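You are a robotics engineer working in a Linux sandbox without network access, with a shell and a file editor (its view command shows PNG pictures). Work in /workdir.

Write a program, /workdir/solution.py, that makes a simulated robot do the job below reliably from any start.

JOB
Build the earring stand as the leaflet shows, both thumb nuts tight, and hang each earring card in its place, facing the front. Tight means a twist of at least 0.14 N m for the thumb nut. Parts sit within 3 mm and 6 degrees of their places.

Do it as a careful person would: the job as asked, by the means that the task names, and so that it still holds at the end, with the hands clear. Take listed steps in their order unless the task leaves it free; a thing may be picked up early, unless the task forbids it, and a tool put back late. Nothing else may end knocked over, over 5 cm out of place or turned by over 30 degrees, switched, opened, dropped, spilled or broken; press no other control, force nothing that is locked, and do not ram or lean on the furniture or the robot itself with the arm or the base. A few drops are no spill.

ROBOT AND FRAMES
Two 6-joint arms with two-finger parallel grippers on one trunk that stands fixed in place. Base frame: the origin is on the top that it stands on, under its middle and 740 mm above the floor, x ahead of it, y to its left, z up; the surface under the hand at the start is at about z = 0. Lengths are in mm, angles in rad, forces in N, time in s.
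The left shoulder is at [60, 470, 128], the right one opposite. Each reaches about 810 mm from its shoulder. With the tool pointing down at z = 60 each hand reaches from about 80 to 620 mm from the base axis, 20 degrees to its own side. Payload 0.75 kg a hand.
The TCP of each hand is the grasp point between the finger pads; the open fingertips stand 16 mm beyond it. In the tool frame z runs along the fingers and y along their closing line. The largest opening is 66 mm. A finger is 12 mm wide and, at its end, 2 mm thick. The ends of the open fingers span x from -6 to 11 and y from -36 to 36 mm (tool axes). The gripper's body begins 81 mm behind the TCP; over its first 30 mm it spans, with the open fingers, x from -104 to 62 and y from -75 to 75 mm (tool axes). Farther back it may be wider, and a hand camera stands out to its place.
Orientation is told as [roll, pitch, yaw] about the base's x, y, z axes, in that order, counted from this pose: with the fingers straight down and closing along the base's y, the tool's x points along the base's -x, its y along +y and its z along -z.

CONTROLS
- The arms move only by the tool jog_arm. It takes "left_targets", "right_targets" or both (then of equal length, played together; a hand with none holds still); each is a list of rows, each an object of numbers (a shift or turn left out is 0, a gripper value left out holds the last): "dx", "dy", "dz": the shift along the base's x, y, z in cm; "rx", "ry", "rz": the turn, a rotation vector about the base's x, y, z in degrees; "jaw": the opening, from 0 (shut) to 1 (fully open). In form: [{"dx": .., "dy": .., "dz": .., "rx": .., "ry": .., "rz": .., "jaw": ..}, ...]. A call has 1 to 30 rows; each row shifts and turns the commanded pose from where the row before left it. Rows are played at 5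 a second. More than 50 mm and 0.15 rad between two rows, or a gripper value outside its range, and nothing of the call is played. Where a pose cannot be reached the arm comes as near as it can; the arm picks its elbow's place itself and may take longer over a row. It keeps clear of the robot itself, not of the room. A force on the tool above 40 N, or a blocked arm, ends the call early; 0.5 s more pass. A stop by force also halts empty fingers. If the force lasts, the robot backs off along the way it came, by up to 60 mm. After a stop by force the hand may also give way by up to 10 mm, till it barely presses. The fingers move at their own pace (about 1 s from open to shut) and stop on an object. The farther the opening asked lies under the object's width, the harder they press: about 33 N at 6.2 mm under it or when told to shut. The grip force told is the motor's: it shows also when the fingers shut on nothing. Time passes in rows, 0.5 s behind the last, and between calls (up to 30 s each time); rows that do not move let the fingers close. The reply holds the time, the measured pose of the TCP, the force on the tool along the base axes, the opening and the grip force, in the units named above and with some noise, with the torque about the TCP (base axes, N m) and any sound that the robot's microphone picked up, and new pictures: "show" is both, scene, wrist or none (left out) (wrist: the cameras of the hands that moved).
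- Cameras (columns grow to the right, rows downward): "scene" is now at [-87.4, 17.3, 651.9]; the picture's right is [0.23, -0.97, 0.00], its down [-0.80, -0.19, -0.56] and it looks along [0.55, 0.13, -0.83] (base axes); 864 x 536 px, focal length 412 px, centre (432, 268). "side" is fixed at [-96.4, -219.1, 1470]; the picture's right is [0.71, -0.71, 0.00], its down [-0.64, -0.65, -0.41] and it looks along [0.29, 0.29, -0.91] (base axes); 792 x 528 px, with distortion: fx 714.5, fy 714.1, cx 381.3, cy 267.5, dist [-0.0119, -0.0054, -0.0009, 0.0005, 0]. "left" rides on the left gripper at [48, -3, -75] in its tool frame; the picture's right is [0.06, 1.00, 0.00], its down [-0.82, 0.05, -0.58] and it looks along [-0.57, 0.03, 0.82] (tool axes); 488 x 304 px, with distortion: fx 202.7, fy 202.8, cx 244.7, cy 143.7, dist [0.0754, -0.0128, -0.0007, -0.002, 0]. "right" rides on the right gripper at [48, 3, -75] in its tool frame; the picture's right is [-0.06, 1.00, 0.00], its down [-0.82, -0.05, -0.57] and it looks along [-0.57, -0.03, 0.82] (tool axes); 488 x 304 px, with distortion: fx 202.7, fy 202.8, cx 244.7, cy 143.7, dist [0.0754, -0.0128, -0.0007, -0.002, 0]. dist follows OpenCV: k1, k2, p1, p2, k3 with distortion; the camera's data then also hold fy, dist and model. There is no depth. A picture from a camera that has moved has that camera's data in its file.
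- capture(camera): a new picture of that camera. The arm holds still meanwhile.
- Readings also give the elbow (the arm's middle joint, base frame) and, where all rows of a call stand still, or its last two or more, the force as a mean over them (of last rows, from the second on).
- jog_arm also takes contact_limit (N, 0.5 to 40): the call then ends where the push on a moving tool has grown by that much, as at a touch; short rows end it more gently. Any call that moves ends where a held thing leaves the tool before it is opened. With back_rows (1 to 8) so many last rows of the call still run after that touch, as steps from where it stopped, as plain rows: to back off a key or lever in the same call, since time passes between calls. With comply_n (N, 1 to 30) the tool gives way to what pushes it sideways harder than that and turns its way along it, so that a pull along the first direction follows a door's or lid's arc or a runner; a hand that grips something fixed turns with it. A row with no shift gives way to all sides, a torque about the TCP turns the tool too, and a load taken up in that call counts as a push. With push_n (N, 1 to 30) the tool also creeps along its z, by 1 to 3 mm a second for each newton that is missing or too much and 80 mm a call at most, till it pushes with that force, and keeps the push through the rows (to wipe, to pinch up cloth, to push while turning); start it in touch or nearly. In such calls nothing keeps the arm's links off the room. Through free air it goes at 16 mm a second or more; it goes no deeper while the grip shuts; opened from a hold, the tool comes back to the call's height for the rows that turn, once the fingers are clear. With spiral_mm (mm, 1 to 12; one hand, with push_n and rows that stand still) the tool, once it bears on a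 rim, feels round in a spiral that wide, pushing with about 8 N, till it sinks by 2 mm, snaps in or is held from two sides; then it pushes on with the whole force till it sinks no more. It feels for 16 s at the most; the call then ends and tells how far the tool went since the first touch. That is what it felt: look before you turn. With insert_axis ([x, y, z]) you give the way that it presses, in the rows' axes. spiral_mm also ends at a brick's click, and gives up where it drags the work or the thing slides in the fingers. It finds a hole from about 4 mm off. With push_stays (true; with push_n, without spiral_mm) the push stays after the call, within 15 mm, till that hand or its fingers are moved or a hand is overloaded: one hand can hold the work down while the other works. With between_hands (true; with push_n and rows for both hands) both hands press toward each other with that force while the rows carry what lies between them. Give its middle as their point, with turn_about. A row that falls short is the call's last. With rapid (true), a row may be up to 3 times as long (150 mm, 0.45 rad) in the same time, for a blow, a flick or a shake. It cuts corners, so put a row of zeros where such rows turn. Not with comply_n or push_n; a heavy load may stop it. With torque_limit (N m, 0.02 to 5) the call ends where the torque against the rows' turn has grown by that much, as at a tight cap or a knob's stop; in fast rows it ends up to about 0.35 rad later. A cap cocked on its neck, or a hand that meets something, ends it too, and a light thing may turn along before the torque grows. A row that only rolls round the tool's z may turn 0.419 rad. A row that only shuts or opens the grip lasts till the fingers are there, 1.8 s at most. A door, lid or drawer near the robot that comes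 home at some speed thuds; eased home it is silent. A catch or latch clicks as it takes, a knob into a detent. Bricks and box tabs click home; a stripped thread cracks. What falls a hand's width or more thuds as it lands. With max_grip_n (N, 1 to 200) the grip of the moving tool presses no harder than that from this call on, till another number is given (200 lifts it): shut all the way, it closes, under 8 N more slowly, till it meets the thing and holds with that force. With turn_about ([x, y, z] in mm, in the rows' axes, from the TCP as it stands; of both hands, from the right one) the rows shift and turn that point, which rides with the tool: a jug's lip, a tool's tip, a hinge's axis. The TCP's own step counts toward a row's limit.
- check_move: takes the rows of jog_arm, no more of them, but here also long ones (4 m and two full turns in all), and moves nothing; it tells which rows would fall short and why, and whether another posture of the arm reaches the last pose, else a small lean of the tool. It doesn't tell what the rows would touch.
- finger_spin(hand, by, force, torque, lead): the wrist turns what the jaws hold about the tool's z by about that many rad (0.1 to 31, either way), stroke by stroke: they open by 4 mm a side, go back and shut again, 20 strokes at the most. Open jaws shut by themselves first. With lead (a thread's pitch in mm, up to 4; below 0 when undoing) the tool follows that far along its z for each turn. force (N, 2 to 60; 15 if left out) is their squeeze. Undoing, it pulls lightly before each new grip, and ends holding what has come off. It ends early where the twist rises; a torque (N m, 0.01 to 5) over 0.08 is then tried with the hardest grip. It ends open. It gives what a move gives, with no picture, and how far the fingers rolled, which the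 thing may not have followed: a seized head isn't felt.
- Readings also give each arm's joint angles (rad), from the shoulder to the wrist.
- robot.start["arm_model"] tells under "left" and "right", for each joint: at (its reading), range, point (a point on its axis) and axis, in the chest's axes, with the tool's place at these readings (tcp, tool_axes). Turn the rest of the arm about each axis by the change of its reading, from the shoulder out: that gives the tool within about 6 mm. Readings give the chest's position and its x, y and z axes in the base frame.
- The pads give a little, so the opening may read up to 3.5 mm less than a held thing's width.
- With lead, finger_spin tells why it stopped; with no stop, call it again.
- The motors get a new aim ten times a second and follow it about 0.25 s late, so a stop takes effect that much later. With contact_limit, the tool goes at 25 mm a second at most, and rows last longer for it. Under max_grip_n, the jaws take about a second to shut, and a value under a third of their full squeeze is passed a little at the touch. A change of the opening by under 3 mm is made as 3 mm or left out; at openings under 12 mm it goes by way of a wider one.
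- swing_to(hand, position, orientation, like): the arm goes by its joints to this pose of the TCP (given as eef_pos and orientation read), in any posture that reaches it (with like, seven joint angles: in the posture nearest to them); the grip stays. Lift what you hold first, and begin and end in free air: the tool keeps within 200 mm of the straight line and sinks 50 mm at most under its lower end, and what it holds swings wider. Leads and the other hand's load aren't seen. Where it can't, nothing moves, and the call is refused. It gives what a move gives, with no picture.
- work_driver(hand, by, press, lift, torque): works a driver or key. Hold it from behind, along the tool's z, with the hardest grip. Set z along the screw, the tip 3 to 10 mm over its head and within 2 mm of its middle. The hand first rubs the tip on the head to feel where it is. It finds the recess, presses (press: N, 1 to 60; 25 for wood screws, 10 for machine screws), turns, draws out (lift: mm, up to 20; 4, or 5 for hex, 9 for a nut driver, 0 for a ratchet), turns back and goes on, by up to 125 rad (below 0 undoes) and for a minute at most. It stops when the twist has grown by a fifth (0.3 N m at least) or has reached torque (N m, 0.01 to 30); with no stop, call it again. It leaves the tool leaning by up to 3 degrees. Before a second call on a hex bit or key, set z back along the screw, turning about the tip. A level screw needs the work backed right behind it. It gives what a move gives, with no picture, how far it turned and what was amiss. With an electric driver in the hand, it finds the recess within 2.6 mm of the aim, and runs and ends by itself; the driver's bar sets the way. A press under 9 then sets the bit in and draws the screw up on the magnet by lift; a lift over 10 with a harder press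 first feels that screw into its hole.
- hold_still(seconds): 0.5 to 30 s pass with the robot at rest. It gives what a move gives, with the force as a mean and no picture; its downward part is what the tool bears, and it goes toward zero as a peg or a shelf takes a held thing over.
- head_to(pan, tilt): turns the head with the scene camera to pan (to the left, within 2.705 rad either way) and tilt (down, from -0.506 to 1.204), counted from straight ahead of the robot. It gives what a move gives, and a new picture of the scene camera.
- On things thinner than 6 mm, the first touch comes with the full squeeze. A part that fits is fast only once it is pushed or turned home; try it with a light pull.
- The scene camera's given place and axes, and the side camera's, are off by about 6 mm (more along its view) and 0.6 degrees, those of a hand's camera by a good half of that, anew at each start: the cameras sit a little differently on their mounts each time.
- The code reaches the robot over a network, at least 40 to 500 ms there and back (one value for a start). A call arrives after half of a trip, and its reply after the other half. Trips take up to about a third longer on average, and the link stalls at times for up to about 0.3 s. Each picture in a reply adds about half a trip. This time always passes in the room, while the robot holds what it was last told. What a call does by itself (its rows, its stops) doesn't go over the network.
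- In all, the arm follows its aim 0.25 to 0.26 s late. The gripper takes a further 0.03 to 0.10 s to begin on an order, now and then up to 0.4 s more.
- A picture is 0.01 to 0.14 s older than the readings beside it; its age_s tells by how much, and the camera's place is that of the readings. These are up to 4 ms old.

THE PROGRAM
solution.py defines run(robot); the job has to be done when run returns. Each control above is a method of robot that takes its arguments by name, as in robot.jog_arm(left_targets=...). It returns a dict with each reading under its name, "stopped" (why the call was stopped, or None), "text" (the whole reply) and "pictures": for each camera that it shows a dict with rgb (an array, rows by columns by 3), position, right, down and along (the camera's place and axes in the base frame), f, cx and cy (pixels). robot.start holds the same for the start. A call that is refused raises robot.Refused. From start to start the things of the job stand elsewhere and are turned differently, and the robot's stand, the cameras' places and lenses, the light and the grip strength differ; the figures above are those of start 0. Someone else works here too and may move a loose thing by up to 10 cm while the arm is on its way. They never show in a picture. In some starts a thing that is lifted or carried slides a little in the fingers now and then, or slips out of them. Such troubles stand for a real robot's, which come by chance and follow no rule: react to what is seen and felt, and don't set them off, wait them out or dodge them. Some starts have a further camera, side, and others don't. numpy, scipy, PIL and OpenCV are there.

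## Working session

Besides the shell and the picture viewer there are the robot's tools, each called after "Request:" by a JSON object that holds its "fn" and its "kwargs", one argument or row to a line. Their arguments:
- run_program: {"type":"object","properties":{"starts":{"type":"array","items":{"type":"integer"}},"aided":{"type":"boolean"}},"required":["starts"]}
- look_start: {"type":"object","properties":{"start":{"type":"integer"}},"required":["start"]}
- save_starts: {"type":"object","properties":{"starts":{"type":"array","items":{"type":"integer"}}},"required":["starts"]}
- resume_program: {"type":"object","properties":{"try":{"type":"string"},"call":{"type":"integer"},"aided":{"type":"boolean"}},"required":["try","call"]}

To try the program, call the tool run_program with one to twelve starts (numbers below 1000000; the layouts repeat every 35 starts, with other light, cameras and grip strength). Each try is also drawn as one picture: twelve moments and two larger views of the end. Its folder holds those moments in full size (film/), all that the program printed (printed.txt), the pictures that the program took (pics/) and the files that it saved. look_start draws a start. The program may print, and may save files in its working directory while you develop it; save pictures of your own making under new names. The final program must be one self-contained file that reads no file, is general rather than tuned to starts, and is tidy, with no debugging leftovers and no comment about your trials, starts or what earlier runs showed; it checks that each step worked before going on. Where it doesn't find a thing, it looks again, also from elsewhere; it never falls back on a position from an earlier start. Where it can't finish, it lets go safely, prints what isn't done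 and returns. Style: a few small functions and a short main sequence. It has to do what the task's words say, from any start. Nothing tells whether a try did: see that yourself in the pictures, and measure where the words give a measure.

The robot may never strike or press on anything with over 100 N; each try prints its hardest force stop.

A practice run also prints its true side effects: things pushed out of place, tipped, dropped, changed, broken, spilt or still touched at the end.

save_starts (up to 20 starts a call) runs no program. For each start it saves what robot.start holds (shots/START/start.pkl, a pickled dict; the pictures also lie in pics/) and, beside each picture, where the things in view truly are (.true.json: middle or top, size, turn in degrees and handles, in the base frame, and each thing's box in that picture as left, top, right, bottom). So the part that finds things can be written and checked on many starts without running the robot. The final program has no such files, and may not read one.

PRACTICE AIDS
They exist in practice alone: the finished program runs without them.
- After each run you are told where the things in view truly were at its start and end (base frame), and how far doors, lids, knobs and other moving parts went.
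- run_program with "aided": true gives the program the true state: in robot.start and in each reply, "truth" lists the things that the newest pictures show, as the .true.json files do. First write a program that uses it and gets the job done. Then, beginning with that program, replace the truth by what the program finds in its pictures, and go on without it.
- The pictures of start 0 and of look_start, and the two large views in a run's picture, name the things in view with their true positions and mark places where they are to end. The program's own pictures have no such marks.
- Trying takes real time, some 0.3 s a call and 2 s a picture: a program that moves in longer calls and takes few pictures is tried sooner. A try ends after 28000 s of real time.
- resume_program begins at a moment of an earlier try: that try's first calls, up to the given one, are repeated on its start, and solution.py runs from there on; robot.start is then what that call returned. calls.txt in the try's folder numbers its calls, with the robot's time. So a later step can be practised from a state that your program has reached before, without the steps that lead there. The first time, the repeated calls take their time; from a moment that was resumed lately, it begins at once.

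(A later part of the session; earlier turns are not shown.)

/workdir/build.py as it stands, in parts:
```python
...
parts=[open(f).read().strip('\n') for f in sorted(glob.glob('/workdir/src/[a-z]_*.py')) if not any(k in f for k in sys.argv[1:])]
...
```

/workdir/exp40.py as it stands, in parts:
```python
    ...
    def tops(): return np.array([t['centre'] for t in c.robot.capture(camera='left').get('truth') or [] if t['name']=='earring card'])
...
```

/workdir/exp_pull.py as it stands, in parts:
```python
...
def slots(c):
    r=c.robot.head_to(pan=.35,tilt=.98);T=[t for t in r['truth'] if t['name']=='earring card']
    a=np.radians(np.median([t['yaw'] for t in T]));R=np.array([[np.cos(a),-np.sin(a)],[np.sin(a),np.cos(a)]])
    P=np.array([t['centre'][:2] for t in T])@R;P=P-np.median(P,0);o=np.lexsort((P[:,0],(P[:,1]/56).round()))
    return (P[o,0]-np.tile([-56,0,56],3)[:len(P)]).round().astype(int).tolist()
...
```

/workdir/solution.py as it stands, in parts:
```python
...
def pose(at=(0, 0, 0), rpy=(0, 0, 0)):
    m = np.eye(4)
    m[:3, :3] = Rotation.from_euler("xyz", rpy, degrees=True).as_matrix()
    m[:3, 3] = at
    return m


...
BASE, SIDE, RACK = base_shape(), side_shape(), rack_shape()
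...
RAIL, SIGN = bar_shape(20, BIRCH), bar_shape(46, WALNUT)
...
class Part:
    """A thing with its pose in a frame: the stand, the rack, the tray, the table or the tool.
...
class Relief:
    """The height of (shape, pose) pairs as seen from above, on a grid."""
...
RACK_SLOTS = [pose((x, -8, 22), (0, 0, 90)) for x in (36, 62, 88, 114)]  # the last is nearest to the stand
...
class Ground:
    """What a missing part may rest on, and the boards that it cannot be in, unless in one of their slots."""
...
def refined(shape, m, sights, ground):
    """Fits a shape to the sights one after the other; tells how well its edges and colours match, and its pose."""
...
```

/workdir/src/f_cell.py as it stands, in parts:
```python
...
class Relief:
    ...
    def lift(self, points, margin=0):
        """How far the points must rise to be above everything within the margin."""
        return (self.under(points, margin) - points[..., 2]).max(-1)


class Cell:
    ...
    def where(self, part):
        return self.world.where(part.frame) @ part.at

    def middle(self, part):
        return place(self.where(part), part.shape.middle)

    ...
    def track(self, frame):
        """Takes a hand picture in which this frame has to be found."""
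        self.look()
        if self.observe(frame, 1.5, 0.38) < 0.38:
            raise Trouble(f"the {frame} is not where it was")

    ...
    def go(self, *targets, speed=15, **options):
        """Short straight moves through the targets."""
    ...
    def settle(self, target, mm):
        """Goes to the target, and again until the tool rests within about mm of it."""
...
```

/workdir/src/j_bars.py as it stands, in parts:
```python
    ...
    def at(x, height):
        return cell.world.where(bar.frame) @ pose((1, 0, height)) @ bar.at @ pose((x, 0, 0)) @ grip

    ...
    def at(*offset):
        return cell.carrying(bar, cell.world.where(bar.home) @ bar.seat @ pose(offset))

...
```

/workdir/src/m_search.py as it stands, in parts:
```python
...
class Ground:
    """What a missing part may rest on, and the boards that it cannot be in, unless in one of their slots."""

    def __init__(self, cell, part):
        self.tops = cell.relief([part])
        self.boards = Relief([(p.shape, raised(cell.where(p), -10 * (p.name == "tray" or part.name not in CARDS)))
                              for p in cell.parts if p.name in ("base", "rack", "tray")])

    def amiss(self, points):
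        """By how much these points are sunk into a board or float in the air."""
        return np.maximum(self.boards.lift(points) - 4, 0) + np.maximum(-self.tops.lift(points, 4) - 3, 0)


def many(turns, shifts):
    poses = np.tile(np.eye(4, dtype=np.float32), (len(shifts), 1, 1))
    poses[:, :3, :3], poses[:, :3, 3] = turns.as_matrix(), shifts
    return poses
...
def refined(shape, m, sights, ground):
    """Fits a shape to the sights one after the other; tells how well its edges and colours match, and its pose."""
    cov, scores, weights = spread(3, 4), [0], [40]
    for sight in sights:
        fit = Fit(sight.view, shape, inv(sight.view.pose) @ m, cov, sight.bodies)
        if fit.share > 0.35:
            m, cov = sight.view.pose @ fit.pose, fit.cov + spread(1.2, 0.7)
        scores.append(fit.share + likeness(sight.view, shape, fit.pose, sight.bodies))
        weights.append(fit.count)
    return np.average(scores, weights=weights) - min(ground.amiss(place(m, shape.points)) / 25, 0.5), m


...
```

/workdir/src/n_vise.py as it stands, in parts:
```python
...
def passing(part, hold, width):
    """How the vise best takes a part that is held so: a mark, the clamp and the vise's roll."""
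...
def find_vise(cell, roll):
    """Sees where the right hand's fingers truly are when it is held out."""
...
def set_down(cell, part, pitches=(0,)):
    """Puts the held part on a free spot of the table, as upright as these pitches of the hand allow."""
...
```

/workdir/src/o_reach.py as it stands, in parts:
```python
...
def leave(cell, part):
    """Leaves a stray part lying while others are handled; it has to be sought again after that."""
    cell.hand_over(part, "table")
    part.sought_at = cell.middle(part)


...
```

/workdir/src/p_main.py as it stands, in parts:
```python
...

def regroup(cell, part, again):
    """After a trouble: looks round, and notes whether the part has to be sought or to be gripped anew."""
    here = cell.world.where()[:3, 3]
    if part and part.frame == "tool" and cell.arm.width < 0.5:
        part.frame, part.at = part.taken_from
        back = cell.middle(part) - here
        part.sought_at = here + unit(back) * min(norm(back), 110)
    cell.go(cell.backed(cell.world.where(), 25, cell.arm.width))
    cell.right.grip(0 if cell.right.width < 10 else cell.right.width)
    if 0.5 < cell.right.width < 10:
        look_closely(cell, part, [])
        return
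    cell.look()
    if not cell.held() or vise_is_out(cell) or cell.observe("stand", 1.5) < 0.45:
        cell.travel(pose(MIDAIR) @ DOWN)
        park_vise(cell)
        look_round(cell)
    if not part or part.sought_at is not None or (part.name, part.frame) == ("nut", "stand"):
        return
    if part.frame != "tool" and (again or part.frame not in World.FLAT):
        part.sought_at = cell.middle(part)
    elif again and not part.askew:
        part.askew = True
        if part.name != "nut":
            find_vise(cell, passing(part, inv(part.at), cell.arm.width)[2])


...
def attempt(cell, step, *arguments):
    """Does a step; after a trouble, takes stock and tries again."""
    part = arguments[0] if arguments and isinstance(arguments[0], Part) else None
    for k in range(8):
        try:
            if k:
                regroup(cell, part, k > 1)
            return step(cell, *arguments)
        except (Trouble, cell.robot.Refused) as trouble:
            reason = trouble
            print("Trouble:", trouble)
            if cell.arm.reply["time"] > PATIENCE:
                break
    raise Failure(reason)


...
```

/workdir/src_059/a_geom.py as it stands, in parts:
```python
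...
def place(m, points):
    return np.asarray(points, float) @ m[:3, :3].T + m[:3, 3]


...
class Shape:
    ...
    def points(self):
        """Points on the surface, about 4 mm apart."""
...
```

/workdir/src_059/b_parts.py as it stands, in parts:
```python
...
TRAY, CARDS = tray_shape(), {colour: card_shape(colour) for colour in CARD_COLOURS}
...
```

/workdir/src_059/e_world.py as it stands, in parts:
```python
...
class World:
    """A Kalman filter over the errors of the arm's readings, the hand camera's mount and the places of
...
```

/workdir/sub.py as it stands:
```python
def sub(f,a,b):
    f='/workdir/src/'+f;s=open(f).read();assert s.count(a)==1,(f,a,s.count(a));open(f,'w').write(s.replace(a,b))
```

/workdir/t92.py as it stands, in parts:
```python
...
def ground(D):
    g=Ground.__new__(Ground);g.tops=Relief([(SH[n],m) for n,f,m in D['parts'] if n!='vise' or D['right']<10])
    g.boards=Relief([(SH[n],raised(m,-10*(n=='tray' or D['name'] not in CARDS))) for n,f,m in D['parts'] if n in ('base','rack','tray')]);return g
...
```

```bash
cd /workdir; cat src/j_bars.py; cat src/n_vise.py; cat src/o_reach.py
```

```text
# ---------------------------------------------------------------- the bars: three rails and the sign

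HALF_TURN = pose(rpy=(0, 0, 180))


def inspect(cell, point, distance=170):
    """Looks at a point of the stand from the front."""
    views = [cell.world.where("stand") @ looking_at(point, distance, azimuth, elevation)
             for azimuth, elevation in ((90, 45), (110, 45), (70, 45), (90, 55), (90, 65))]
    cell.travel(cell.easiest(views, 66, [0, 1, 1, 2, 4]), jaw=66)
    cell.track("stand")


def bar_grip(cell, bar):
    """The easiest way to take a bar by its middle and seat it: its pose, the grip and its place, either way round."""
    relief = cell.relief([bar, *[part for part in cell.parts if part.frame == "rack" or part.name == "rail"]])
    height = 23 if bar.name == "sign" else 13 if cell.named("sign")[0].frame == "stand" else 8
    seat, ways = cell.world.where(bar.home) @ bar.seat, []
    for pitch in (0, -6, 6, -12, 12, -18, 18, -24, 24):
        grip = hand_at((0, 0, height), 180, pitch)
        taking = [(cell.awkwardness(cell.where(bar) @ m @ grip, 0, relief), m) for m in (np.eye(4), HALF_TURN)]
        seating = [(max(cell.awkwardness(raised(seat @ m @ grip, z), 0, relief) for z in (0, 20)), m)
                   for m in (np.eye(4), HALF_TURN)]
        (a, turn), (b, way) = (min(marks, key=mark_of) for marks in (taking, seating))
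        ways.append((a + b + abs(pitch) / 4, bar.at @ turn, grip, bar.seat @ way))
    return min(ways, key=mark_of)[1:]


def take_bar(cell, bar, grip):
    """Takes an upright bar by its middle, keeping a little off the sign in the rack."""
    def at(x, height):
        return cell.world.where(bar.frame) @ pose((1, 0, height)) @ bar.at @ pose((x, 0, 0)) @ grip

    cell.travel(at(55, 30), jaw=11)
    cell.track(bar.frame)
    leaning = [bar.at @ pose(rpy=(lean, 0, 0)) for lean in (-6, 6)]
    if not cell.locate(bar, spread((0.1 if bar.firm else 2, 0.4, 0.3), (2, 0.1, 0.2)), 0.4, leaning):
        raise Trouble(f"the {bar} is not where it was")
    cell.go(at(0, 30))
    cell.track(bar.frame)
    cell.settle(at(0, bar.shape.points[:, 2].max() / 2 + 7), 1.3)
    cell.settle(at(0, 0), 2)
    cell.seize(bar, 2.3)
    if bar.taken_from[0] == "stand":
        cell.rock_free(raised(upright(cell.where(bar)), 7), (3, 0, 0))
    else:
        cell.go(raised(cell.world.where(), 22))


def seat_bar(cell, bar):
    """Sets the bar down beside its two notches and draws it across them until it has dropped in."""
    def at(*offset):
        return cell.carrying(bar, cell.world.where(bar.home) @ bar.seat @ pose(offset))

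    def height():
        return (inv(bar.seat) @ cell.within(bar, bar.home))[2, 3]

    cell.travel(at(40, -4, 32))
    cell.track(bar.home)
    for _ in range(4):
        cell.go(at(0, -4, 26))
        cell.track(bar.home)
        for x in (0, -2.5, 2.5, -5, 5, 0):
            cell.settle(at(x, -4, 20), 1.2)
            cell.go(at(x, -4, 13), at(x + 3, -4, 11), at(x - 3, -4, 9), at(x, -4, 6), speed=2, pressing=True)
            if height() < 11.3:
                break
        beside, strokes = height(), ((-4, 0.5), (5, 1), (-5, 2), (5, 3), (-4, 4.5), (2, 6), (0, 10))
        cell.go(*[at(x, y, beside - down) for y, down in strokes], speed=2, pressing=True)
        if height() < max(beside - 5.5, 1.5):
            break
    else:
        raise Trouble(f"the {bar} does not go into its notches")
    cell.go(at(x, 0, height()), pressing=True)
    cell.release(bar, 14, bar.home, bar.seat)
    bar.firm = False
    cell.go(raised(cell.world.where(), 35))


def bar_is_seated(cell, bar):
    """Whether a look, or else a second one, shows both ends of a bar down in their notches."""
    for distance in (170, 195):
        bar.at = bar.seat
        inspect(cell, place(bar.seat, (0, 0, 10)), distance)
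        seen = cell.locate(bar, spread((1.5, 0.7, 4), (2, 2, 0.3)))
        if seen and place(inv(bar.seat) @ bar.at, [(SIDE_X, 0, 0), (-SIDE_X, 0, 0)])[:, 2].max() < 3:
            bar.at, bar.firm = bar.seat, bar.name == "rail"
            return True
    if not seen:
        raise Trouble(f"the {bar} is not on the stand")
    return False


def sign_is_upright(cell, sign):
    sign.at = sign.seat
    inspect(cell, place(sign.seat, (0, 0, 20)))
    return cell.locate(sign, moved(spread((1, 0.5, 0.5), (4, 0.3, 0.3)), pose((0, 0, 6)))) and tilt(sign.at) < 3.5


def straighten_sign(cell, sign):
    """The sign can stay leaning in its notches; a grip on its top sets it upright."""
    grips = [sign.seat @ hand_at((0, 0, 39), yaw, pitch) for yaw in (0, 180) for pitch in (0, -10, 10, -20, 20)]
    stand = cell.world.where("stand")
    grip = inv(stand) @ cell.easiest([stand @ grip for grip in grips], 20, [0, 1, 1, 2, 2] * 2, [sign])
    cell.travel(raised(stand @ grip, 20), jaw=20)
    cell.track("stand")
    cell.settle(cell.world.where("stand") @ grip, 1)
    cell.arm.grip(0)
    cell.arm.grip(20)
    cell.go(raised(cell.world.where(), 20))
# ---------------------------------------------------------------- standing a fallen part up again
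# The left hand picks it up as it lies. The right hand, held level like a vise, takes it over and rolls it upright.

LEVEL = hand_at((0, 0, 0), 0, -90)
VISE = pose((220, 45, 245), (0, 0, 73)) @ LEVEL
WRIST = Shape((PALM + box(-30, 30, -40, 40, -81, -32, MASK) + box(-60, 60, -75, 75, -260, -90, MASK)).faces)
CLAMPS = {  # where the vise can take it
    "rail": [pose((-84, 0, 12)) @ LEVEL, HALF_TURN @ pose((-84, 0, 12)) @ LEVEL],
    "sign": [pose((-84, 0, 23)) @ LEVEL, HALF_TURN @ pose((-84, 0, 23)) @ LEVEL],
    "side": [pose((0, 72, 45), (0, 0, -90)) @ LEVEL],
    **dict.fromkeys(CARDS, [pose((0, -3.15, z), (0, 0, yaw)) @ pose((-8, 0, 0)) @ LEVEL
                            for z in (-42, -24) for yaw in (0, 180)])}


def passing(part, hold, width):
    """How the vise best takes a part that is held so: a mark, the clamp and the vise's roll."""
    left, rolls, ways = KDTree(place(hold, hand_points(width + 12))), range(-170, 171, 5), []
    for k, clamp in enumerate(CLAMPS[part.name]):
        gap = left.query(place(clamp, hand_points(24)[::2]), distance_upper_bound=11)[0].min()
        leans = [tilt(VISE @ pose(rpy=(0, 0, roll)) @ inv(clamp) @ hold @ DOWN) for roll in rolls]
        ways.append((5 * max(11 - gap, 0) + min(leans) / 2 + k / 10, clamp, rolls[np.argmin(leans)]))
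    return min(ways, key=mark_of)


def note_vise(cell):
    vise, right = cell.named("vise")[0], cell.right
    vise.shape, vise.at = fingers(right.width, RUBBER) + WRIST, inv(VISE) @ right.chain(right.q)[0]
    return vise


def bring_vise(cell, roll):
    right, sense = cell.right, np.copysign(1, roll)
    right.grip(24)
    right.swing(VISE @ pose(rpy=(0, 0, 90 * sense)), np.array([1.2, 0, 2.2, 0, -0.6, 1.6 * sense]))
    right.send(right.roll(np.radians(roll), 8))
    return note_vise(cell)


def vise_is_out(cell):
    return cell.right.q[4] < 0


def park_vise(cell):
    right = cell.right
    if vise_is_out(cell):
        right.grip(40)
        right.follow(right.paced([right.posture(right.chain(right.q)[0] @ pose((0, 0, -45)), right.q)], 15))
        right.swing(pose(PARKED) @ DOWN, None)
        note_vise(cell)


def spot_vise(cell, vise):
    """Finds the right hand's fingers roughly; they may be some centimetres to the side of where they are read."""
    cell.look()
    view, others = cell.picture(), cell.bodies([part for part in cell.parts if part is not vise])
    fits = [Fit(view, vise.shape, inv(view.pose) @ VISE @ pose(shift) @ vise.at, spread(6, 3), others)
            for shift in product((-12, 0, 12), range(-40, 41, 8), (-8, 8))]
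    cell.world.put("vise", view.pose @ max(fits, key=lambda fit: fit.share).pose @ inv(vise.at), 9, 3)


def find_vise(cell, roll):
    """Sees where the right hand's fingers truly are when it is held out."""
    cell.travel(pose(MIDAIR) @ DOWN)
    vise, point = bring_vise(cell, roll), VISE[:3, 3]
    cell.world.put("vise", VISE, 0, 0)
    for k, azimuths in enumerate(((-30, -45, -60), (-160, -145, -130), (-20, -35, -50))):
        views = [looking_at(point, 180, azimuth, up, 20) for azimuth in azimuths for up in (35, 45)]
        cell.travel(cell.easiest(views, 66, [0, 2, 1, 3, 2, 4]), jaw=None if cell.held() else 66)
        if k == 0:
            spot_vise(cell, vise)
        cell.track("vise")
        point = cell.world.where("vise")[:3, 3]
    cell.travel(pose(MIDAIR) @ DOWN)
    park_vise(cell)


def pass_to_vise(cell, part):
    """Puts the held part into the vise, which rolls it upright."""
    cell.look()
    cell.locate_held(part, 0.4, 98)
    width, right = cell.arm.width, cell.right
    _, clamp, roll = passing(part, inv(part.at), width)

    def at(out, vise):
        return cell.carrying(part, cell.world.where("vise") @ vise @ pose((0, 0, out)) @ inv(clamp))

    cell.travel(at(70, pose(rpy=(0, 0, roll))))
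    cell.look()
    cell.locate_held(part)
    vise = bring_vise(cell, roll)
    cell.settle(at(25, vise.at), 2)
    cell.settle(at(0, vise.at), 1.5)
    right.grip(0)
    if not 0.5 < right.width < 9:
        right.grip(24)
        cell.go(at(70, vise.at))
        raise Trouble(f"the right hand does not get hold of the {part}")
    cell.release(part, width + 12, "stray", np.eye(4))
    cell.world.put("stray", cell.world.where("vise") @ inv(clamp), 3, 4)
    cell.go(cell.world.where() @ pose((0, 0, -40)))
    cell.travel(pose((330, 300, 330)) @ DOWN, jaw=66)
    right.send(right.roll(0, 5))
    cell.world.put("stray", cell.where(note_vise(cell)) @ inv(clamp), 3, 4)
    if look_closely(cell, part, []) < 0.55:
        raise Trouble(f"the {part} is not in the right hand")


def set_down(cell, part, pitches=(0,)):
    """Puts the held part on a free spot of the table, as upright as these pitches of the hand allow."""
    relief, spots = cell.relief(), np.array(list(product(range(180, 400, 10), range(-20, 400, 10), [0])), float)
    spots = spots[norm(spots - cell.arm.shoulder, axis=1) > 240]
    spot = spots[sum(relief.under(spots, margin) > 0 for margin in range(10, 140, 10)).argmin()]
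    hand = min((hand_at((0, 0, 0), 0, pitch) for pitch in pitches), key=lambda hand: tilt(hand @ part.at))
    hand = raised(hand, -place(hand @ part.at, part.shape.points)[:, 2].min())
    target = cell.easiest([pose(spot, (0, 0, yaw)) @ hand for yaw in range(0, 360, 20)], 40)
    cell.travel(raised(target, 15))
    cell.settle(raised(target, 8), 1.5)
    cell.go(raised(target, -1.5), speed=4, pressing=True)
    cell.release(part, cell.arm.width + 16, "table", target @ part.at)
    cell.go(raised(cell.world.where(), 30))
# ---------------------------------------------------------------- getting at a fallen part
# The hand can reach under the bars along its fingers. Where it lacks room all the same, it pushes the part into the
# open, or it takes cards and bars off the stand for a while.

FINGERS_UP, HOPELESS = pose((100, 0, 300)), 90
BODY = (box(-21, 21, -76, 76, -90, -81, MASK) + box(-104, 0, -26, 26, -90, -81, MASK)
        + box(21, 64, -18, 18, -70, -60, MASK) + box(-45, 45, -50, 50, -120, -110, MASK))
HOLDS = {  # where a part can be picked up: a point, the axis along which the fingers shut, and the width there
    "rail": [((x, 0, 10), axis, width) for x in range(-75, 76, 15) for axis, width in ((2, 20), (1, 3))],
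    "sign": [((x, 0, 23), axis, width) for x in range(-75, 76, 15) for axis, width in ((2, 46), (1, 3))],
    "side": [((0, 44, -7.5), 1, 40), ((0, 77, 132), 1, 21),
             *[((0, y, z), 0, 6) for y, z in ((55, 95), (20, 65), (-20, 35), (35, 15))]],
    **dict.fromkeys(CARDS, [((0, -1.5, -3), 0, 36), ((0, -3.15, -23), 0, 36), ((0, -3.15, -38), 0, 36),
                            *[((x, -3.15, -23.4), 2, 50) for x in (0, -10, 10)], ((0, 0, -1), 1, 7.9),
                            ((0, -3.15, -44), 1, 1.6)])}
SHIFTS = [pose(rpy=(0, 0, turn))[:3, 0] * length for turn in range(0, 360, 30) for length in (25, 50, 80)]


def holds(cell, part):
    """The ways to hold a part with the fingers about downward: a mark, the tool's pose in its frame and the width."""
    for point, axis, width in HOLDS[part.name]:
        closing = [pose(rpy=(0, 0, -90)), np.eye(4), pose(rpy=(90, 0, 0))][axis]
        for turn, yaw in product(range(0, 360, 15), (0, 180)):
            hold = pose(point) @ closing @ pose(rpy=(0, turn, 0)) @ hand_at((0, 0, 0), yaw)
            x, y, z = place(TIP @ inv(hold), part.shape.points).T
            at_palm = (z < -70) & (abs(x) < 110)
            at_finger = (z < 0) & (abs(x) < 5 - 0.3 * z) & (abs(abs(y) - width / 2 - 16.5) < 15)
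            if tilt(cell.where(part) @ hold @ DOWN) < 50 and not (at_palm | at_finger).any():
                yield np.hypot(x.mean(), y.mean()) / 5 + passing(part, hold, width)[0], hold, width


def nut_holds(cell, nut):
    """The same for a tilted nut; it is best held so that it can be put down more upright."""
    for yaw, pitch in product(range(0, 360, 10), range(-45, 46, 15)):
        hold = inv(cell.where(nut)) @ hand_at(place(cell.where(nut), (0, 0, 8.5)) + (0, 0, 1), yaw, pitch)
        if abs(hold[2, 1]) < 0.12:
            yield 2 * tilt(hold @ DOWN), hold, 21.2


@lru_cache(16)
def bare_hand(width):
    """Points on the hand, and its relief as seen from in front of the fingertips."""
    return (fingers(width) + BODY).points, Relief([(fingers(width) + BODY, FINGERS_UP)])


class Room:
    """The room that the hand has round a stray part, after some moves of other parts."""

    def __init__(self, cell, part, moves=()):
        places = {other: cell.where(other) for other in cell.built()}
        self.cell, self.at, self.points = cell, cell.where(part), part.shape.points
        self.ground = cell.relief([part, *places])
        self.walls = cell.relief([part, *[other for other in places if other.seat is not None]])
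        places.update({other: cell.world.where(home) @ seat for other, home, seat in moves})
        self.others = np.concatenate([np.zeros((0, 3)), *[place(m, p.shape.points[::2]) for p, m in places.items()]])

    def mark(self, tool, width):
        """A mark for a pose to which the hand comes along its fingers; the lower, the better."""
        others, (hand, relief) = place(FINGERS_UP @ inv(tool), self.others), bare_hand(width)
        touches = [(relief.under(others, margin) > np.maximum(others[:, 2], 0)).any() for margin in (2, 6, 14)]
        mark = 5 * max(self.walls.lift(place(tool, hand)) + 1, 0) + np.dot(touches, (HOPELESS, 8, 4))
        if mark < HOPELESS:
            mark += self.cell.awkwardness(tool, width, self.ground) + tilt(tool @ DOWN) / 2
        return mark if mark < HOPELESS else np.inf

    def best_pick(self, ways, shift=(0, 0, 0)):
        """The best of these ways to hold the part if it lay elsewhere by a shift: a mark, the hold and the width."""
        def mark(toll, hold, width):
            tool, load = pose(shift) @ self.at @ hold, place(inv(hold), self.points)
            others = place(inv(tool), self.others)
            overhung = ((others > (*load.min(0)[:2], -200)) & (others < load.max(0))).all(1).any()
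            return toll + self.mark(tool, width + 12) + 30 * overhung

        return min(((mark(*way), *way[1:]) for way in ways), key=mark_of, default=(np.inf, None, None))

    def best_push(self, shift):
        """The best way to push the part by a shift with shut fingers on the ground: a mark, the start and the end."""
        points, way = place(self.at, self.points), unit(shift)
        middle, level = points.mean(0), points[:, 2].min()
        behind = middle + way * ((points - middle) @ way)[abs(np.cross(points - middle, way)[:, 2]) < 6].min()
        pushes = [(np.inf, None, None)]
        if self.ground.under(behind - 8 * way) > level - 4:
            for turn in product(range(0, 360, 30), range(-36, 37, 12), range(-24, 25, 12)):
                tool = hand_at(behind, *turn)
                tool = raised(tool, level + 3 - place(tool, fingers(0).points)[:, 2].min())
                path = [pose(aside) @ tool for aside in np.linspace(-8 * way, shift, 4)]
                if self.mark(path[0], 0) < pushes[-1][0]:
                    pushes.append(min(pushes[-1], (max(self.mark(m, 0) for m in path), path[0], path[-1]), key=mark_of))
        return pushes[-1]


def takedowns(cell):
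    """The ways to take the stand partly down, as moves: bars go to the rack, their cards to a bar that stays."""
    bars = [bar for bar in cell.named("sign") + cell.named("rail")[::-1] if bar.frame == "stand"]
    cards = [card for card in cell.built() if card.name in CARDS]
    slots = [m for m in RACK_SLOTS if all(p.frame != "rack" or abs(p.at - m)[0, 3] > 10 for p in cell.parts)]
    for off in chain(*[combinations(bars, count) for count in range(len(bars) + 1)]):
        loose = [card for card in cards if any(abs(card.at[1, 3] - bar.at[1, 3]) < 10 for bar in off)]
        spare = [pose(bar.at[:3, 3] + (x, 0, bar.shape.points[:, 2].max()))
                 for bar in bars[:1] + bars[:0:-1] if bar not in off for x in (-20.5, 20.5, -61.5, 61.5)]
        spare = [m for m in spare if all(norm(card.at[:3, 3] - m[:3, 3]) > 37 for card in cards if card not in loose)]
        under_sign = bars[1:2] and bars[0].name == "sign" and bars[0] not in off and bars[1] in off
        if len(loose) <= len(spare) and not under_sign:
            yield [*zip(loose, repeat("stand"), spare), *zip(off, repeat("rack"), slots)]


def best_plan(cell, part):
    """How best to get hold of a stray part: the moves that make room, a push or None, and the hold with its width."""
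    ways, best = list((nut_holds if part.name == "nut" else holds)(cell, part)), (np.inf, None)
    least = min((way[0] for way in ways), default=np.inf)
    for moves in sorted(takedowns(cell), key=len):
        toll = 15 * len(moves)
        if toll + least + 15 > best[0]:
            break
        room = Room(cell, part, moves)
        mark, *pick = room.best_pick(ways)
        best, points = min(best, (toll + mark, moves, None, pick), key=mark_of), place(room.at, room.points)
        shifts = [shift for shift in SHIFTS @ cell.world.where("stand")[:3, :3].T if toll + least + 45 < best[0]
                  and room.walls.lift(np.r_[points + shift / 2, points + shift]) < 3]
        for mark, shift in sorted(((room.best_pick(ways, shift)[0], shift) for shift in shifts), key=mark_of)[:12]:
            if toll + mark + 35 < best[0]:
                effort, *stroke = room.best_push(shift)
                best = min(best, (toll + mark + 15 + effort, moves, stroke, None), key=mark_of)
    if best[1] is None:
        raise Trouble(f"the {part} lies where it cannot be gripped")
    return best[1:]


def approach(cell, part, at, width):
    """Comes along the fingers to just before the pose at(0) near a stray part."""
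    cell.travel(cell.backed(at(0), 35, width), jaw=width)
    cell.look("stand")
    cell.go(at(35))
    cell.look()
    if max(cell.observe(frame, 1.5, 0.38) for frame in ("stand", "stray")) < 0.38:
        raise Trouble(f"the {part} is not where it was")
    cell.settle(at(14), 1.2)


def pick_up(cell, part, hold, width):
    """Takes a stray part with the fingertips down on whatever it lies on; a card's edges are held gently."""
    def at(back):
        return cell.where(part) @ hold @ pose((0, 0, -back))

    approach(cell, part, at, width + 12)
    cell.go(at(-4), speed=5, pressing=True)
    cell.seize(part, width - 0.7, 2, 8 if part.name in CARDS and width > 20 else 200)
    part.askew, hanging = True, norm(place(TIP @ part.at, part.shape.points)[:, ::2], axis=1).max()
    free = cell.backed(cell.world.where(), 0, width)
    cell.go(free, raised(free, 15), speed=6)
    park_vise(cell)
    cell.go(raised(cell.world.where(), min(hanging, 260 - cell.world.where()[2, 3])), speed=10)


def push(cell, part, start, end):
    """Pushes a stray part by its edge, with the fingertips sliding on the ground."""
    approach(cell, part, lambda back: start @ pose((0, 0, -back)), 0)
    cell.world.put("stray", end @ inv(start) @ cell.where(part), 2, 2)
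    part.sought_at = cell.middle(part)
    cell.go(raised(start, -4.5), raised(end, -4.5), speed=4, pressing=True)
    cell.go(end, cell.backed(end, 25, 0), speed=10)


def move(cell, part, home, seat):
    part.home, part.seat = home, seat
    attempt(cell, fit_card if part.name in CARDS else fit_bar, part)


def leave(cell, part):
    """Leaves a stray part lying while others are handled; it has to be sought again after that."""
    cell.hand_over(part, "table")
    part.sought_at = cell.middle(part)


def lift_stray(cell, part):
    """Makes room round a stray part, pushes it into the open or picks it up, whichever is due."""
    moves, stroke, pick = best_plan(cell, part)
    if moves:
        leave(cell, part)
        for other, home, seat in moves:
            part.made_way.append((other, other.home, other.seat))
            move(cell, other, home, seat)
    elif stroke:
        push(cell, part, *stroke)
    else:
        if part.name != "nut" and not part.made_way and cell.right.width > 10:
            find_vise(cell, passing(part, *pick)[2])
        pick_up(cell, part, *pick)


def rebuild(cell, part):
    """Lays a retrieved part aside and puts back what has made way for it."""
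    if part.frame == "tool":
        set_down(cell, part)
    leave(cell, part)
    while part.made_way:
        move(cell, *part.made_way.pop())


def bring_upright(cell, part):
    """Sees to it that a part stands upright where it is thought to be, or is held from above."""
    for _ in range(16):
        if part.sought_at is not None:
            search(cell, part)
        elif part.frame == "stray" and tilt(cell.where(part)) > 12:
            lift_stray(cell, part)
        elif part.made_way:
            rebuild(cell, part)
        elif part.frame != "tool" or not part.askew:
            return
        elif part.name == "nut":
            set_down(cell, part, range(-38, 39))
            look_closely(cell, part, [])
        else:
            pass_to_vise(cell, part)
    raise Trouble(f"the {part} does not come upright")
```

```bash
cd /workdir; grep -n "NOTCH\|SIDE\b\|def side\|OUTLINE\|RAIL\|RACK" src/b_parts.py | head -30; sed -n '/^NOTCHES/,/^RACK/p' src/b_parts.py | head -60; cat runs/059_start132/printed.txt | head -40
```

```text
13:NOTCHES = [(-24, 62), (14, 90), (52, 118), (78, 146)]  # (y, height) on a side: three rails, the sign
30:def side_shape():
32:    for y, z in NOTCHES:
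93:BASE, SIDE, RACK = base_shape(), side_shape(), rack_shape()
100:RAIL, SIGN = bar_shape(20, BIRCH), bar_shape(46, WALNUT)
NOTCHES = [(-24, 62), (14, 90), (52, 118), (78, 146)]  # (y, height) on a side: three rails, the sign


def notch(at, level, half, depth, chamfer):
    c = np.sign(depth) * chamfer
    return [(at - half - chamfer, level), (at - half, level + c), (at - half, level + depth),
            (at + half, level + depth), (at + half, level + c), (at + half + chamfer, level)]


def base_shape():
    shape = box(-104, 104, -90, 90, 0, TOP, WALNUT)
    for x in (-SIDE_X, SIDE_X):
        shape += patch(rectangle(x - 3.45, x + 3.45, 23.5, 64.5), TOP, HOLE)
        shape += plate(circle(x, STUD_Y, 2.55), 2, TOP, STUD_TOP, STEEL)
    return shape


def side_shape():
    outline = [(-56, 0)]
    for y, z in NOTCHES:
        outline += [(y - 12 if z < 140 else 68, z), *notch(y, z, 1.87, -8, 0.8), (min(y + 12, 87), z)]
    outline += [(87, 0), (64, 0), (64, -10), (24, -10), (24, 0)]
    return (plate(outline, 0, -3, 3, BIRCH) + box(-11, 11, -83, -50, 0, FOOT, BIRCH)
            + patch(circle(0, STUD_Y, 3), FOOT, HOLE))


def bar_shape(height, colour):
    outline = [(-98, 0), *notch(-SIDE_X, 0, 3.5, 6, 2.3), *notch(SIDE_X, 0, 3.5, 6, 2.3), (98, 0)]
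    return plate(outline + [(98, height), (-98, height)], 1, -1.5, 1.5, colour)


def rack_shape():
    shape = box(-56, 128, -108, 92, 0, 16, BIRCH)
    for y in (-66, 50):
        for x0, x1 in ((26, 34), (38, 60), (64, 86), (90, 112), (116, 124)):
            shape += box(x0, x1, y - 4, y + 4, 16, 29.5, BIRCH)
    for x in (-40, 0):
        shape += patch(rectangle(x - 3.45, x + 3.45, 21.5, 62.5), 16, HOLE) + box(x - 2, x + 2, -76, -72, 16, 23, STEEL)
    return shape


def card_shape(colour):
    """The origin is under the middle of the hook, where the rail's top comes."""
    outline = [(-3.95, -48.4), (-2.35, -48.4), (-2.35, 0), (2.35, 0), (2.35, -6), (4.2, -10), (5.2, -9.5),
               (3.95, -6), (3.95, 1.6), (-3.95, 1.6)]
    paper, stone, leaf = CARD_COLOURS[colour]
    earrings = Shape()
    for x in (-8.3, 8.3):
        drop = [(x, -14.5), (x - 4.3, -18), (x - 4.3, -24), (x, -31), (x + 4.3, -24), (x + 4.3, -18)]
        earrings += patch(circle(x, -9.8, 4.4, 8), 5.2, stone) + patch(drop, 5, leaf)
    return plate(outline, 0, -18, 18, paper) + earrings.at(pose(rpy=(90, 0, 0)))


def tray_shape():
    shape = box(-78, 78, -80, 80, 0, 18, BIRCH)
    for y in (-56, 0, 56):
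        shape += patch(rectangle(-78, 78, y - 2.4, y + 2.4), 18, SHADE)
    return shape


Trouble: a move was cut short: stopped in row 12 (left hand): the held thing left the tool; the commanded pose is now the measured one
Trouble: the rail does not go into its notches
Trouble: the rail does not go into its notches
Trouble: the right hand does not get hold of the rail
Trouble: the right hand does not get hold of the rail
Trouble: the right hand does not get hold of the rail
Trouble: the right hand does not get hold of the rail
Trouble: the right hand does not get hold of the rail
Trouble: the right hand does not get hold of the rail
Not done: a cream card, a black card, straightening a row, checking a row, checking the sign, a teal card, a cream card, a teal card, straightening a row, checking a row, a pink card, a black card, a pink card, straightening a row, checking a row, putting the tray back, checking a row, checking a row, checking the sign, clearing the hands (the right hand does not get hold of the rail)
```

```bash
cd /workdir; sed -n '/^class Part/,/^class Cell/p' src/f_cell.py; sed -n '/def hand_over/,/^$/p;/def seize/,/^$/p;/def release/,/^$/p;/def locate_held/,/^$/p;/def held/,/^$/p' src/f_cell.py; cat runs/059_start140/printed.txt | head -30
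```

```text
class Part:
    """A thing with its pose in a frame: the stand, the rack, the tray, the table or the tool.
    Only the firm ones, which can neither slide nor lean, serve to find that frame.
    Its seat is the pose in its home frame that it has to get to."""

    def __init__(self, name, shape, frame, at=np.eye(4)):
        self.name, self.shape, self.frame, self.at, self.firm = name, shape, frame, at, name not in CARDS
        self.home, self.seat = "stand", None
        self.taken_from, self.sought_at, self.askew, self.made_way = None, None, False, []

    def __str__(self):
        return self.name + " card" * (self.name in CARDS)


class Relief:
    """The height of (shape, pose) pairs as seen from above, on a grid."""

    CORNER, STEP, SIZE = np.array([-100, -400]), 2, np.array([430, 630])

    def __init__(self, bodies):
        height = np.zeros(self.SIZE, np.float32)
        for shape, m in bodies:
            for corners, normal, _ in shape.faces:
                corners, n = place(m, corners), m[:3, :3] @ normal
                grid = (corners[:, :2] - self.CORNER) / self.STEP
                (i0, j0), (i1, j1) = np.clip([grid.min(0), grid.max(0) + 2], 0, self.SIZE).astype(int)
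                if n[2] > 0.03 and i1 > i0 and j1 > j0:
                    inside = np.zeros((i1 - i0, j1 - j0), np.uint8)
                    cv2.fillPoly(inside, [np.rint((grid - (i0, j0))[:, ::-1] * 16).astype(np.int32)], 1, shift=4)
                    i, j = np.ogrid[i0:i1, j0:j1]
                    z = corners[0, 2] - ((i - grid[0, 0]) * n[0] + (j - grid[0, 1]) * n[1]) * self.STEP / n[2]
                    np.maximum(height[i, j], np.minimum(z, corners[:, 2].max()) * inside, out=height[i0:i1, j0:j1])
        self.maps = {0: height}

    def under(self, points, margin=0):
        """The greatest height within the margin of each point."""
        if margin not in self.maps:
            disc = cv2.getStructuringElement(cv2.MORPH_ELLIPSE, (margin // self.STEP * 2 + 1,) * 2)
            self.maps[margin] = cv2.dilate(self.maps[0], disc)
        grid = np.clip(np.rint((points[..., :2] - self.CORNER) / self.STEP), 0, self.SIZE - 1).astype(int)
        return self.maps[margin][grid[..., 0], grid[..., 1]]

    def lift(self, points, margin=0):
        """How far the points must rise to be above everything within the margin."""
        return (self.under(points, margin) - points[..., 2]).max(-1)


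class Cell:
    def hand_over(self, part, frame):
        part.at, part.frame = self.within(part, frame), frame

    def seize(self, part, width, slack=1.5, force=200):
        """Shuts the fingers on a part that is this thick; if the right hand holds it, that lets go."""
        opened = self.arm.width
        self.arm.grip(0, force)
        if abs(self.arm.width - width) > slack:
            self.arm.grip(opened)
            raise Trouble(f"the {part} is not between the fingers")
        if self.right.width < 10:
            self.right.grip(40)
        part.taken_from, part.askew = (part.frame, part.at), False
        self.hand_over(part, "tool")

    def release(self, part, width, frame, at):
        self.arm.grip(width)
        part.frame, part.at = frame, at

    def locate_held(self, part, least=0.4, swivel=21):
        """A held part can slide and swivel between the pads."""
        slips = [inv(TIP) @ pose((0, 0, out), (0, turn, 0)) @ TIP @ part.at
                 for turn in sorted(range(-swivel, swivel + 1, 7), key=abs) for out in (0, 5)[:1 + (abs(turn) < 25)]]
        return self.locate(part, moved(spread((2, 0.4, 2), (1, 2.5, 0.7)), inv(part.at) @ inv(TIP)), least, slips[1:])

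    def held(self):
        return [part for part in self.parts if part.frame == "tool"]

Trouble: a move was cut short: stopped in row 5 (left hand): the held thing left the tool; the commanded pose is now the measured one
Trouble: the right hand does not get hold of the rail
Trouble: the right hand does not get hold of the rail
Trouble: a move was cut short: out of reach
Trouble: the right hand does not get hold of the rail
Trouble: a move was cut short: out of reach
Trouble: the right hand does not get hold of the rail
Trouble: the right hand does not get hold of the rail
Not done: a rail, a rail, a rail, a sign, fetching the tray, a black card, a cream card, a black card, straightening a row, checking a row, checking the sign, a teal card, a cream card, a teal card, straightening a row, checking a row, a pink card, a black card, a pink card, straightening a row, checking a row, putting the tray back, checking a row, checking a row, checking the sign, clearing the hands (the right hand does not get hold of the rail)
```

```bash
cd /workdir; cat > /tmp/ed.py <<'EOF'
from sub import sub
sub('m_search.py', '''    """What a missing part may rest on, and the boards that it cannot be in, unless in one of their slots."""
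''', '''    """What a missing part may rest on, the boards that it cannot be in, unless in a slot, and the other parts."""
''')
sub('m_search.py', '''                              for p in cell.parts if p.name in ("base", "rack", "tray")])
''', '''                              for p in cell.parts if p.name in ("base", "rack", "tray")])
        self.others = [(inv(cell.where(p)), p.shape.points.min(0) - 1.5, p.shape.points.max(0) + 1.5)
                       for p in cell.parts if p is not part and p.name in ("rail", "sign", *CARDS)]
''')
sub('m_search.py', '''        return np.maximum(self.boards.lift(points) - 4, 0) + np.maximum(-self.tops.lift(points, 4) - 3, 0)
''', '''        return np.maximum(self.boards.lift(points) - 4, 0) + np.maximum(-self.tops.lift(points, 4) - 3, 0)

    def shared(self, points):
        """The greatest share of these points that lies within another bar or card, whose edges may look the same."""
        return max(((low < place(m, points)) & (place(m, points) < high)).all(1).mean() for m, low, high in self.others)
''')
sub('m_search.py', '''    return np.average(scores, weights=weights) - min(ground.amiss(place(m, shape.points)) / 25, 0.5), m
''', '''    points = place(m, shape.points)
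    doubt = min(ground.amiss(points) / 25, 0.5) + 1.5 * max(ground.shared(points) - 0.5, 0)
    return np.average(scores, weights=weights) - doubt, m
''')
sub('j_bars.py', '''    for _ in range(4):
        cell.go(at(0, -4, 26))
        cell.track(bar.home)
        for x in (0, -2.5, 2.5, -5, 5, 0):
            cell.settle(at(x, -4, 20), 1.2)
            cell.go(at(x, -4, 13), at(x + 3, -4, 11), at(x - 3, -4, 9), at(x, -4, 6), speed=2, pressing=True)
''', '''    for y in (-4, 4.5, -6, 6):
        cell.go(at(0, y, 26))
        cell.track(bar.home)
        for x in (0, -2.5, 2.5, -5, 5, 0):
            cell.settle(at(x, y, 20), 1.2)
            cell.go(at(x, y, 13), at(x + 3, y, 11), at(x - 3, y, 9), at(x, y, 6), speed=2, pressing=True)
''')
sub('j_bars.py', '''cell.go(*[at(x, y, beside - down) for y, down in strokes], speed=2, pressing=True)''',
 '''cell.go(*[at(x, across, beside - down) for across, down in strokes], speed=2, pressing=True)''')
sub('p_main.py', '''def regroup(cell, part, again):
    """After a trouble: looks round, and notes whether the part has to be sought or to be gripped anew."""''',
'''def regroup(cell, part, troubles):
    """After so many troubles: looks round, and notes whether the part has to be sought or to be gripped anew."""''')
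sub('p_main.py', '''    if part.frame != "tool" and (again or part.frame not in World.FLAT):
        part.sought_at = cell.middle(part)
    elif again and not part.askew:
        part.askew = True
        if part.name != "nut":
            find_vise(cell, passing(part, inv(part.at), cell.arm.width)[2])
''', '''    if part.frame != "tool" and (troubles > 1 or part.frame not in World.FLAT):
        part.sought_at = cell.middle(part)
    elif troubles > 1 and not part.askew:
        part.askew = True
        if part.name != "nut":
            find_vise(cell, passing(part, inv(part.at), cell.arm.width)[2])
    elif troubles > 1 and troubles % 2:
        set_down(cell, part)
        leave(cell, part)
''')
sub('p_main.py', 'regroup(cell, part, k > 1)', 'regroup(cell, part, k)')
EOF
PYTHONPATH=/workdir python3 /tmp/ed.py; python3 build.py; python3 names.py; grep -n "RACK_SLOTS" src/*.py | head -3; grep -n "def place" -A6 src/a_geom.py; grep -n "def where" -A4 src/f_cell.py; grep -n "points" src/b_parts.py src/a_geom.py | head; cat pic.py | head -30; ls runs/059_start140 | head
```

```text
undefined set()
unused ['__add__', '__str__']
2417 lines; long: 0
src/g_survey.py:4:RACK_SLOTS = [pose((x, -8, 22), (0, 0, 90)) for x in (36, 62, 88, 114)]  # the last is nearest to the stand
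src/g_survey.py:19:    for slot in RACK_SLOTS[:0:-1]:
src/g_survey.py:21:    cell.add("sign", SIGN, "rack", RACK_SLOTS[0])
39:def place(m, points):
40-    return np.asarray(points, float) @ m[:3, :3].T + m[:3, 3]
41-
42-
43-def adjoint(m):
44-    """Carries a small motion (shift, turn) from the frame m into its parent frame."""
45-    r = m[:3, :3]
64:    def where(self, part):
65-        return self.world.where(part.frame) @ part.at
66-
67-    def middle(self, part):
68-        return place(self.where(part), part.shape.middle)
src/b_parts.py:87:def hand_points(width):
src/b_parts.py:88:    return np.r_[fingers(width).points, PALM.points]
src/a_geom.py:39:def place(m, points):
src/a_geom.py:40:    return np.asarray(points, float) @ m[:3, :3].T + m[:3, 3]
src/a_geom.py:83:    def points(self):
src/a_geom.py:89:        points = np.concatenate([np.linspace(a, b, int(norm(b - a) / 4) + 2) for a, b in lines])
src/a_geom.py:90:        return points[np.unique(np.round(points / 1.5), axis=0, return_index=True)[1]]
src/a_geom.py:94:        return (self.points.min(0) + self.points.max(0)) / 2
import sys,glob,json;sys.path.insert(0,'/workdir')
from solution_059 import *
from PIL import Image
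np.set_printoptions(suppress=True,precision=1,linewidth=150)
def pic(d,n):
    calls=[l.split() for l in open(f'runs/{d}/calls.txt')]
    pics=sorted(glob.glob(f'runs/{d}/pics/*_left.png'),key=lambda p:int(p.split('/')[-1].split('_')[0]))
    caps=[int(c[0]) for c in calls if c[3]=='capture'];f=pics[-len(caps):][caps.index(n)]
    j=json.load(open(f[:-3]+'json'));j['rgb']=np.array(Image.open(f).convert('RGB'));return View(j)
def d6(m): return np.r_[m[:3,3],Rotation.from_matrix(m[:3,:3]).as_euler('xyz',degrees=True)]
if __name__=='__main__':
    S=pose((199,225,0),(0,0,-23))
    st=BASE+SIDE.at(pose((85,0,16)))+SIDE.at(pose((-85,0,16)))+RAIL.at(pose((0,-24,64)))+RAIL.at(pose((0,52,120)))+SIGN.at(pose((0,78,148)))
    for n in (544,550,552,562,564,570,572,577,583,598,605):
        v=pic('059_start132',n);tool=v.pose@inv(CAMERA);print(n,'read tips',d6(inv(S)@tool@inv(TIP)@DOWN))
        if n>=570:
            F=[(fingers(2.3),inv(CAMERA))]
            fs=[Fit(v,st,inv(v.pose)@S@pose((x,y,z),(0,0,t)),spread(5,3),F) for x in (-8,8) for y in (-8,0,8) for z in (-5,5) for t in (-3,3)]
            f=max(fs,key=lambda f:f.share);print('    fit %.2f tips'%f.share,d6(inv(f.pose)@inv(CAMERA)@inv(TIP)@DOWN))
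calls.txt
film
film.png
pics
printed.txt
solution.py
```

```bash
cd /workdir; export OMP_NUM_THREADS=1 OPENBLAS_NUM_THREADS=1; cat > /tmp/t.py <<'EOF'
import sys; sys.path.insert(0,'/workdir')
from solution import *
from types import SimpleNamespace as NS
rail=Part("rail",RAIL,"rack",RACK_SLOTS[3]); r2=Part("rail",RAIL,"rack",RACK_SLOTS[2]); sign=Part("sign",SIGN,"rack",RACK_SLOTS[0]); rack=Part("rack",RACK,"rack")
W=pose((300,0,0),(0,0,20))
parts=[rail,r2,sign,rack]
cell=NS(parts=parts,where=lambda p:W@p.at,relief=lambda but:Relief([(p.shape,W@p.at) for p in parts if p not in but]))
g=Ground(cell,rail)
for n,m in (('home',W@rail.at),('in sign',W@sign.at@pose((1,0.5,46),(180,0,0))),('in r2',W@r2.at),('leaning on sign',W@sign.at@pose((0,-8,0),(-15,0,0))),('flat against',W@sign.at@pose((0,-3.1,5)))):
    print(n,round(g.shared(place(m,RAIL.points)),2),round(refined(RAIL,m,[],g)[0],2))
EOF
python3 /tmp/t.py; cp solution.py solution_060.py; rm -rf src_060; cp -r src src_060
```

```text
home 0.0 0.0
in sign 1.0 -0.75
in r2 1.0 -0.75
leaning on sign 0.22 0.0
flat against 0.5 0.0
```

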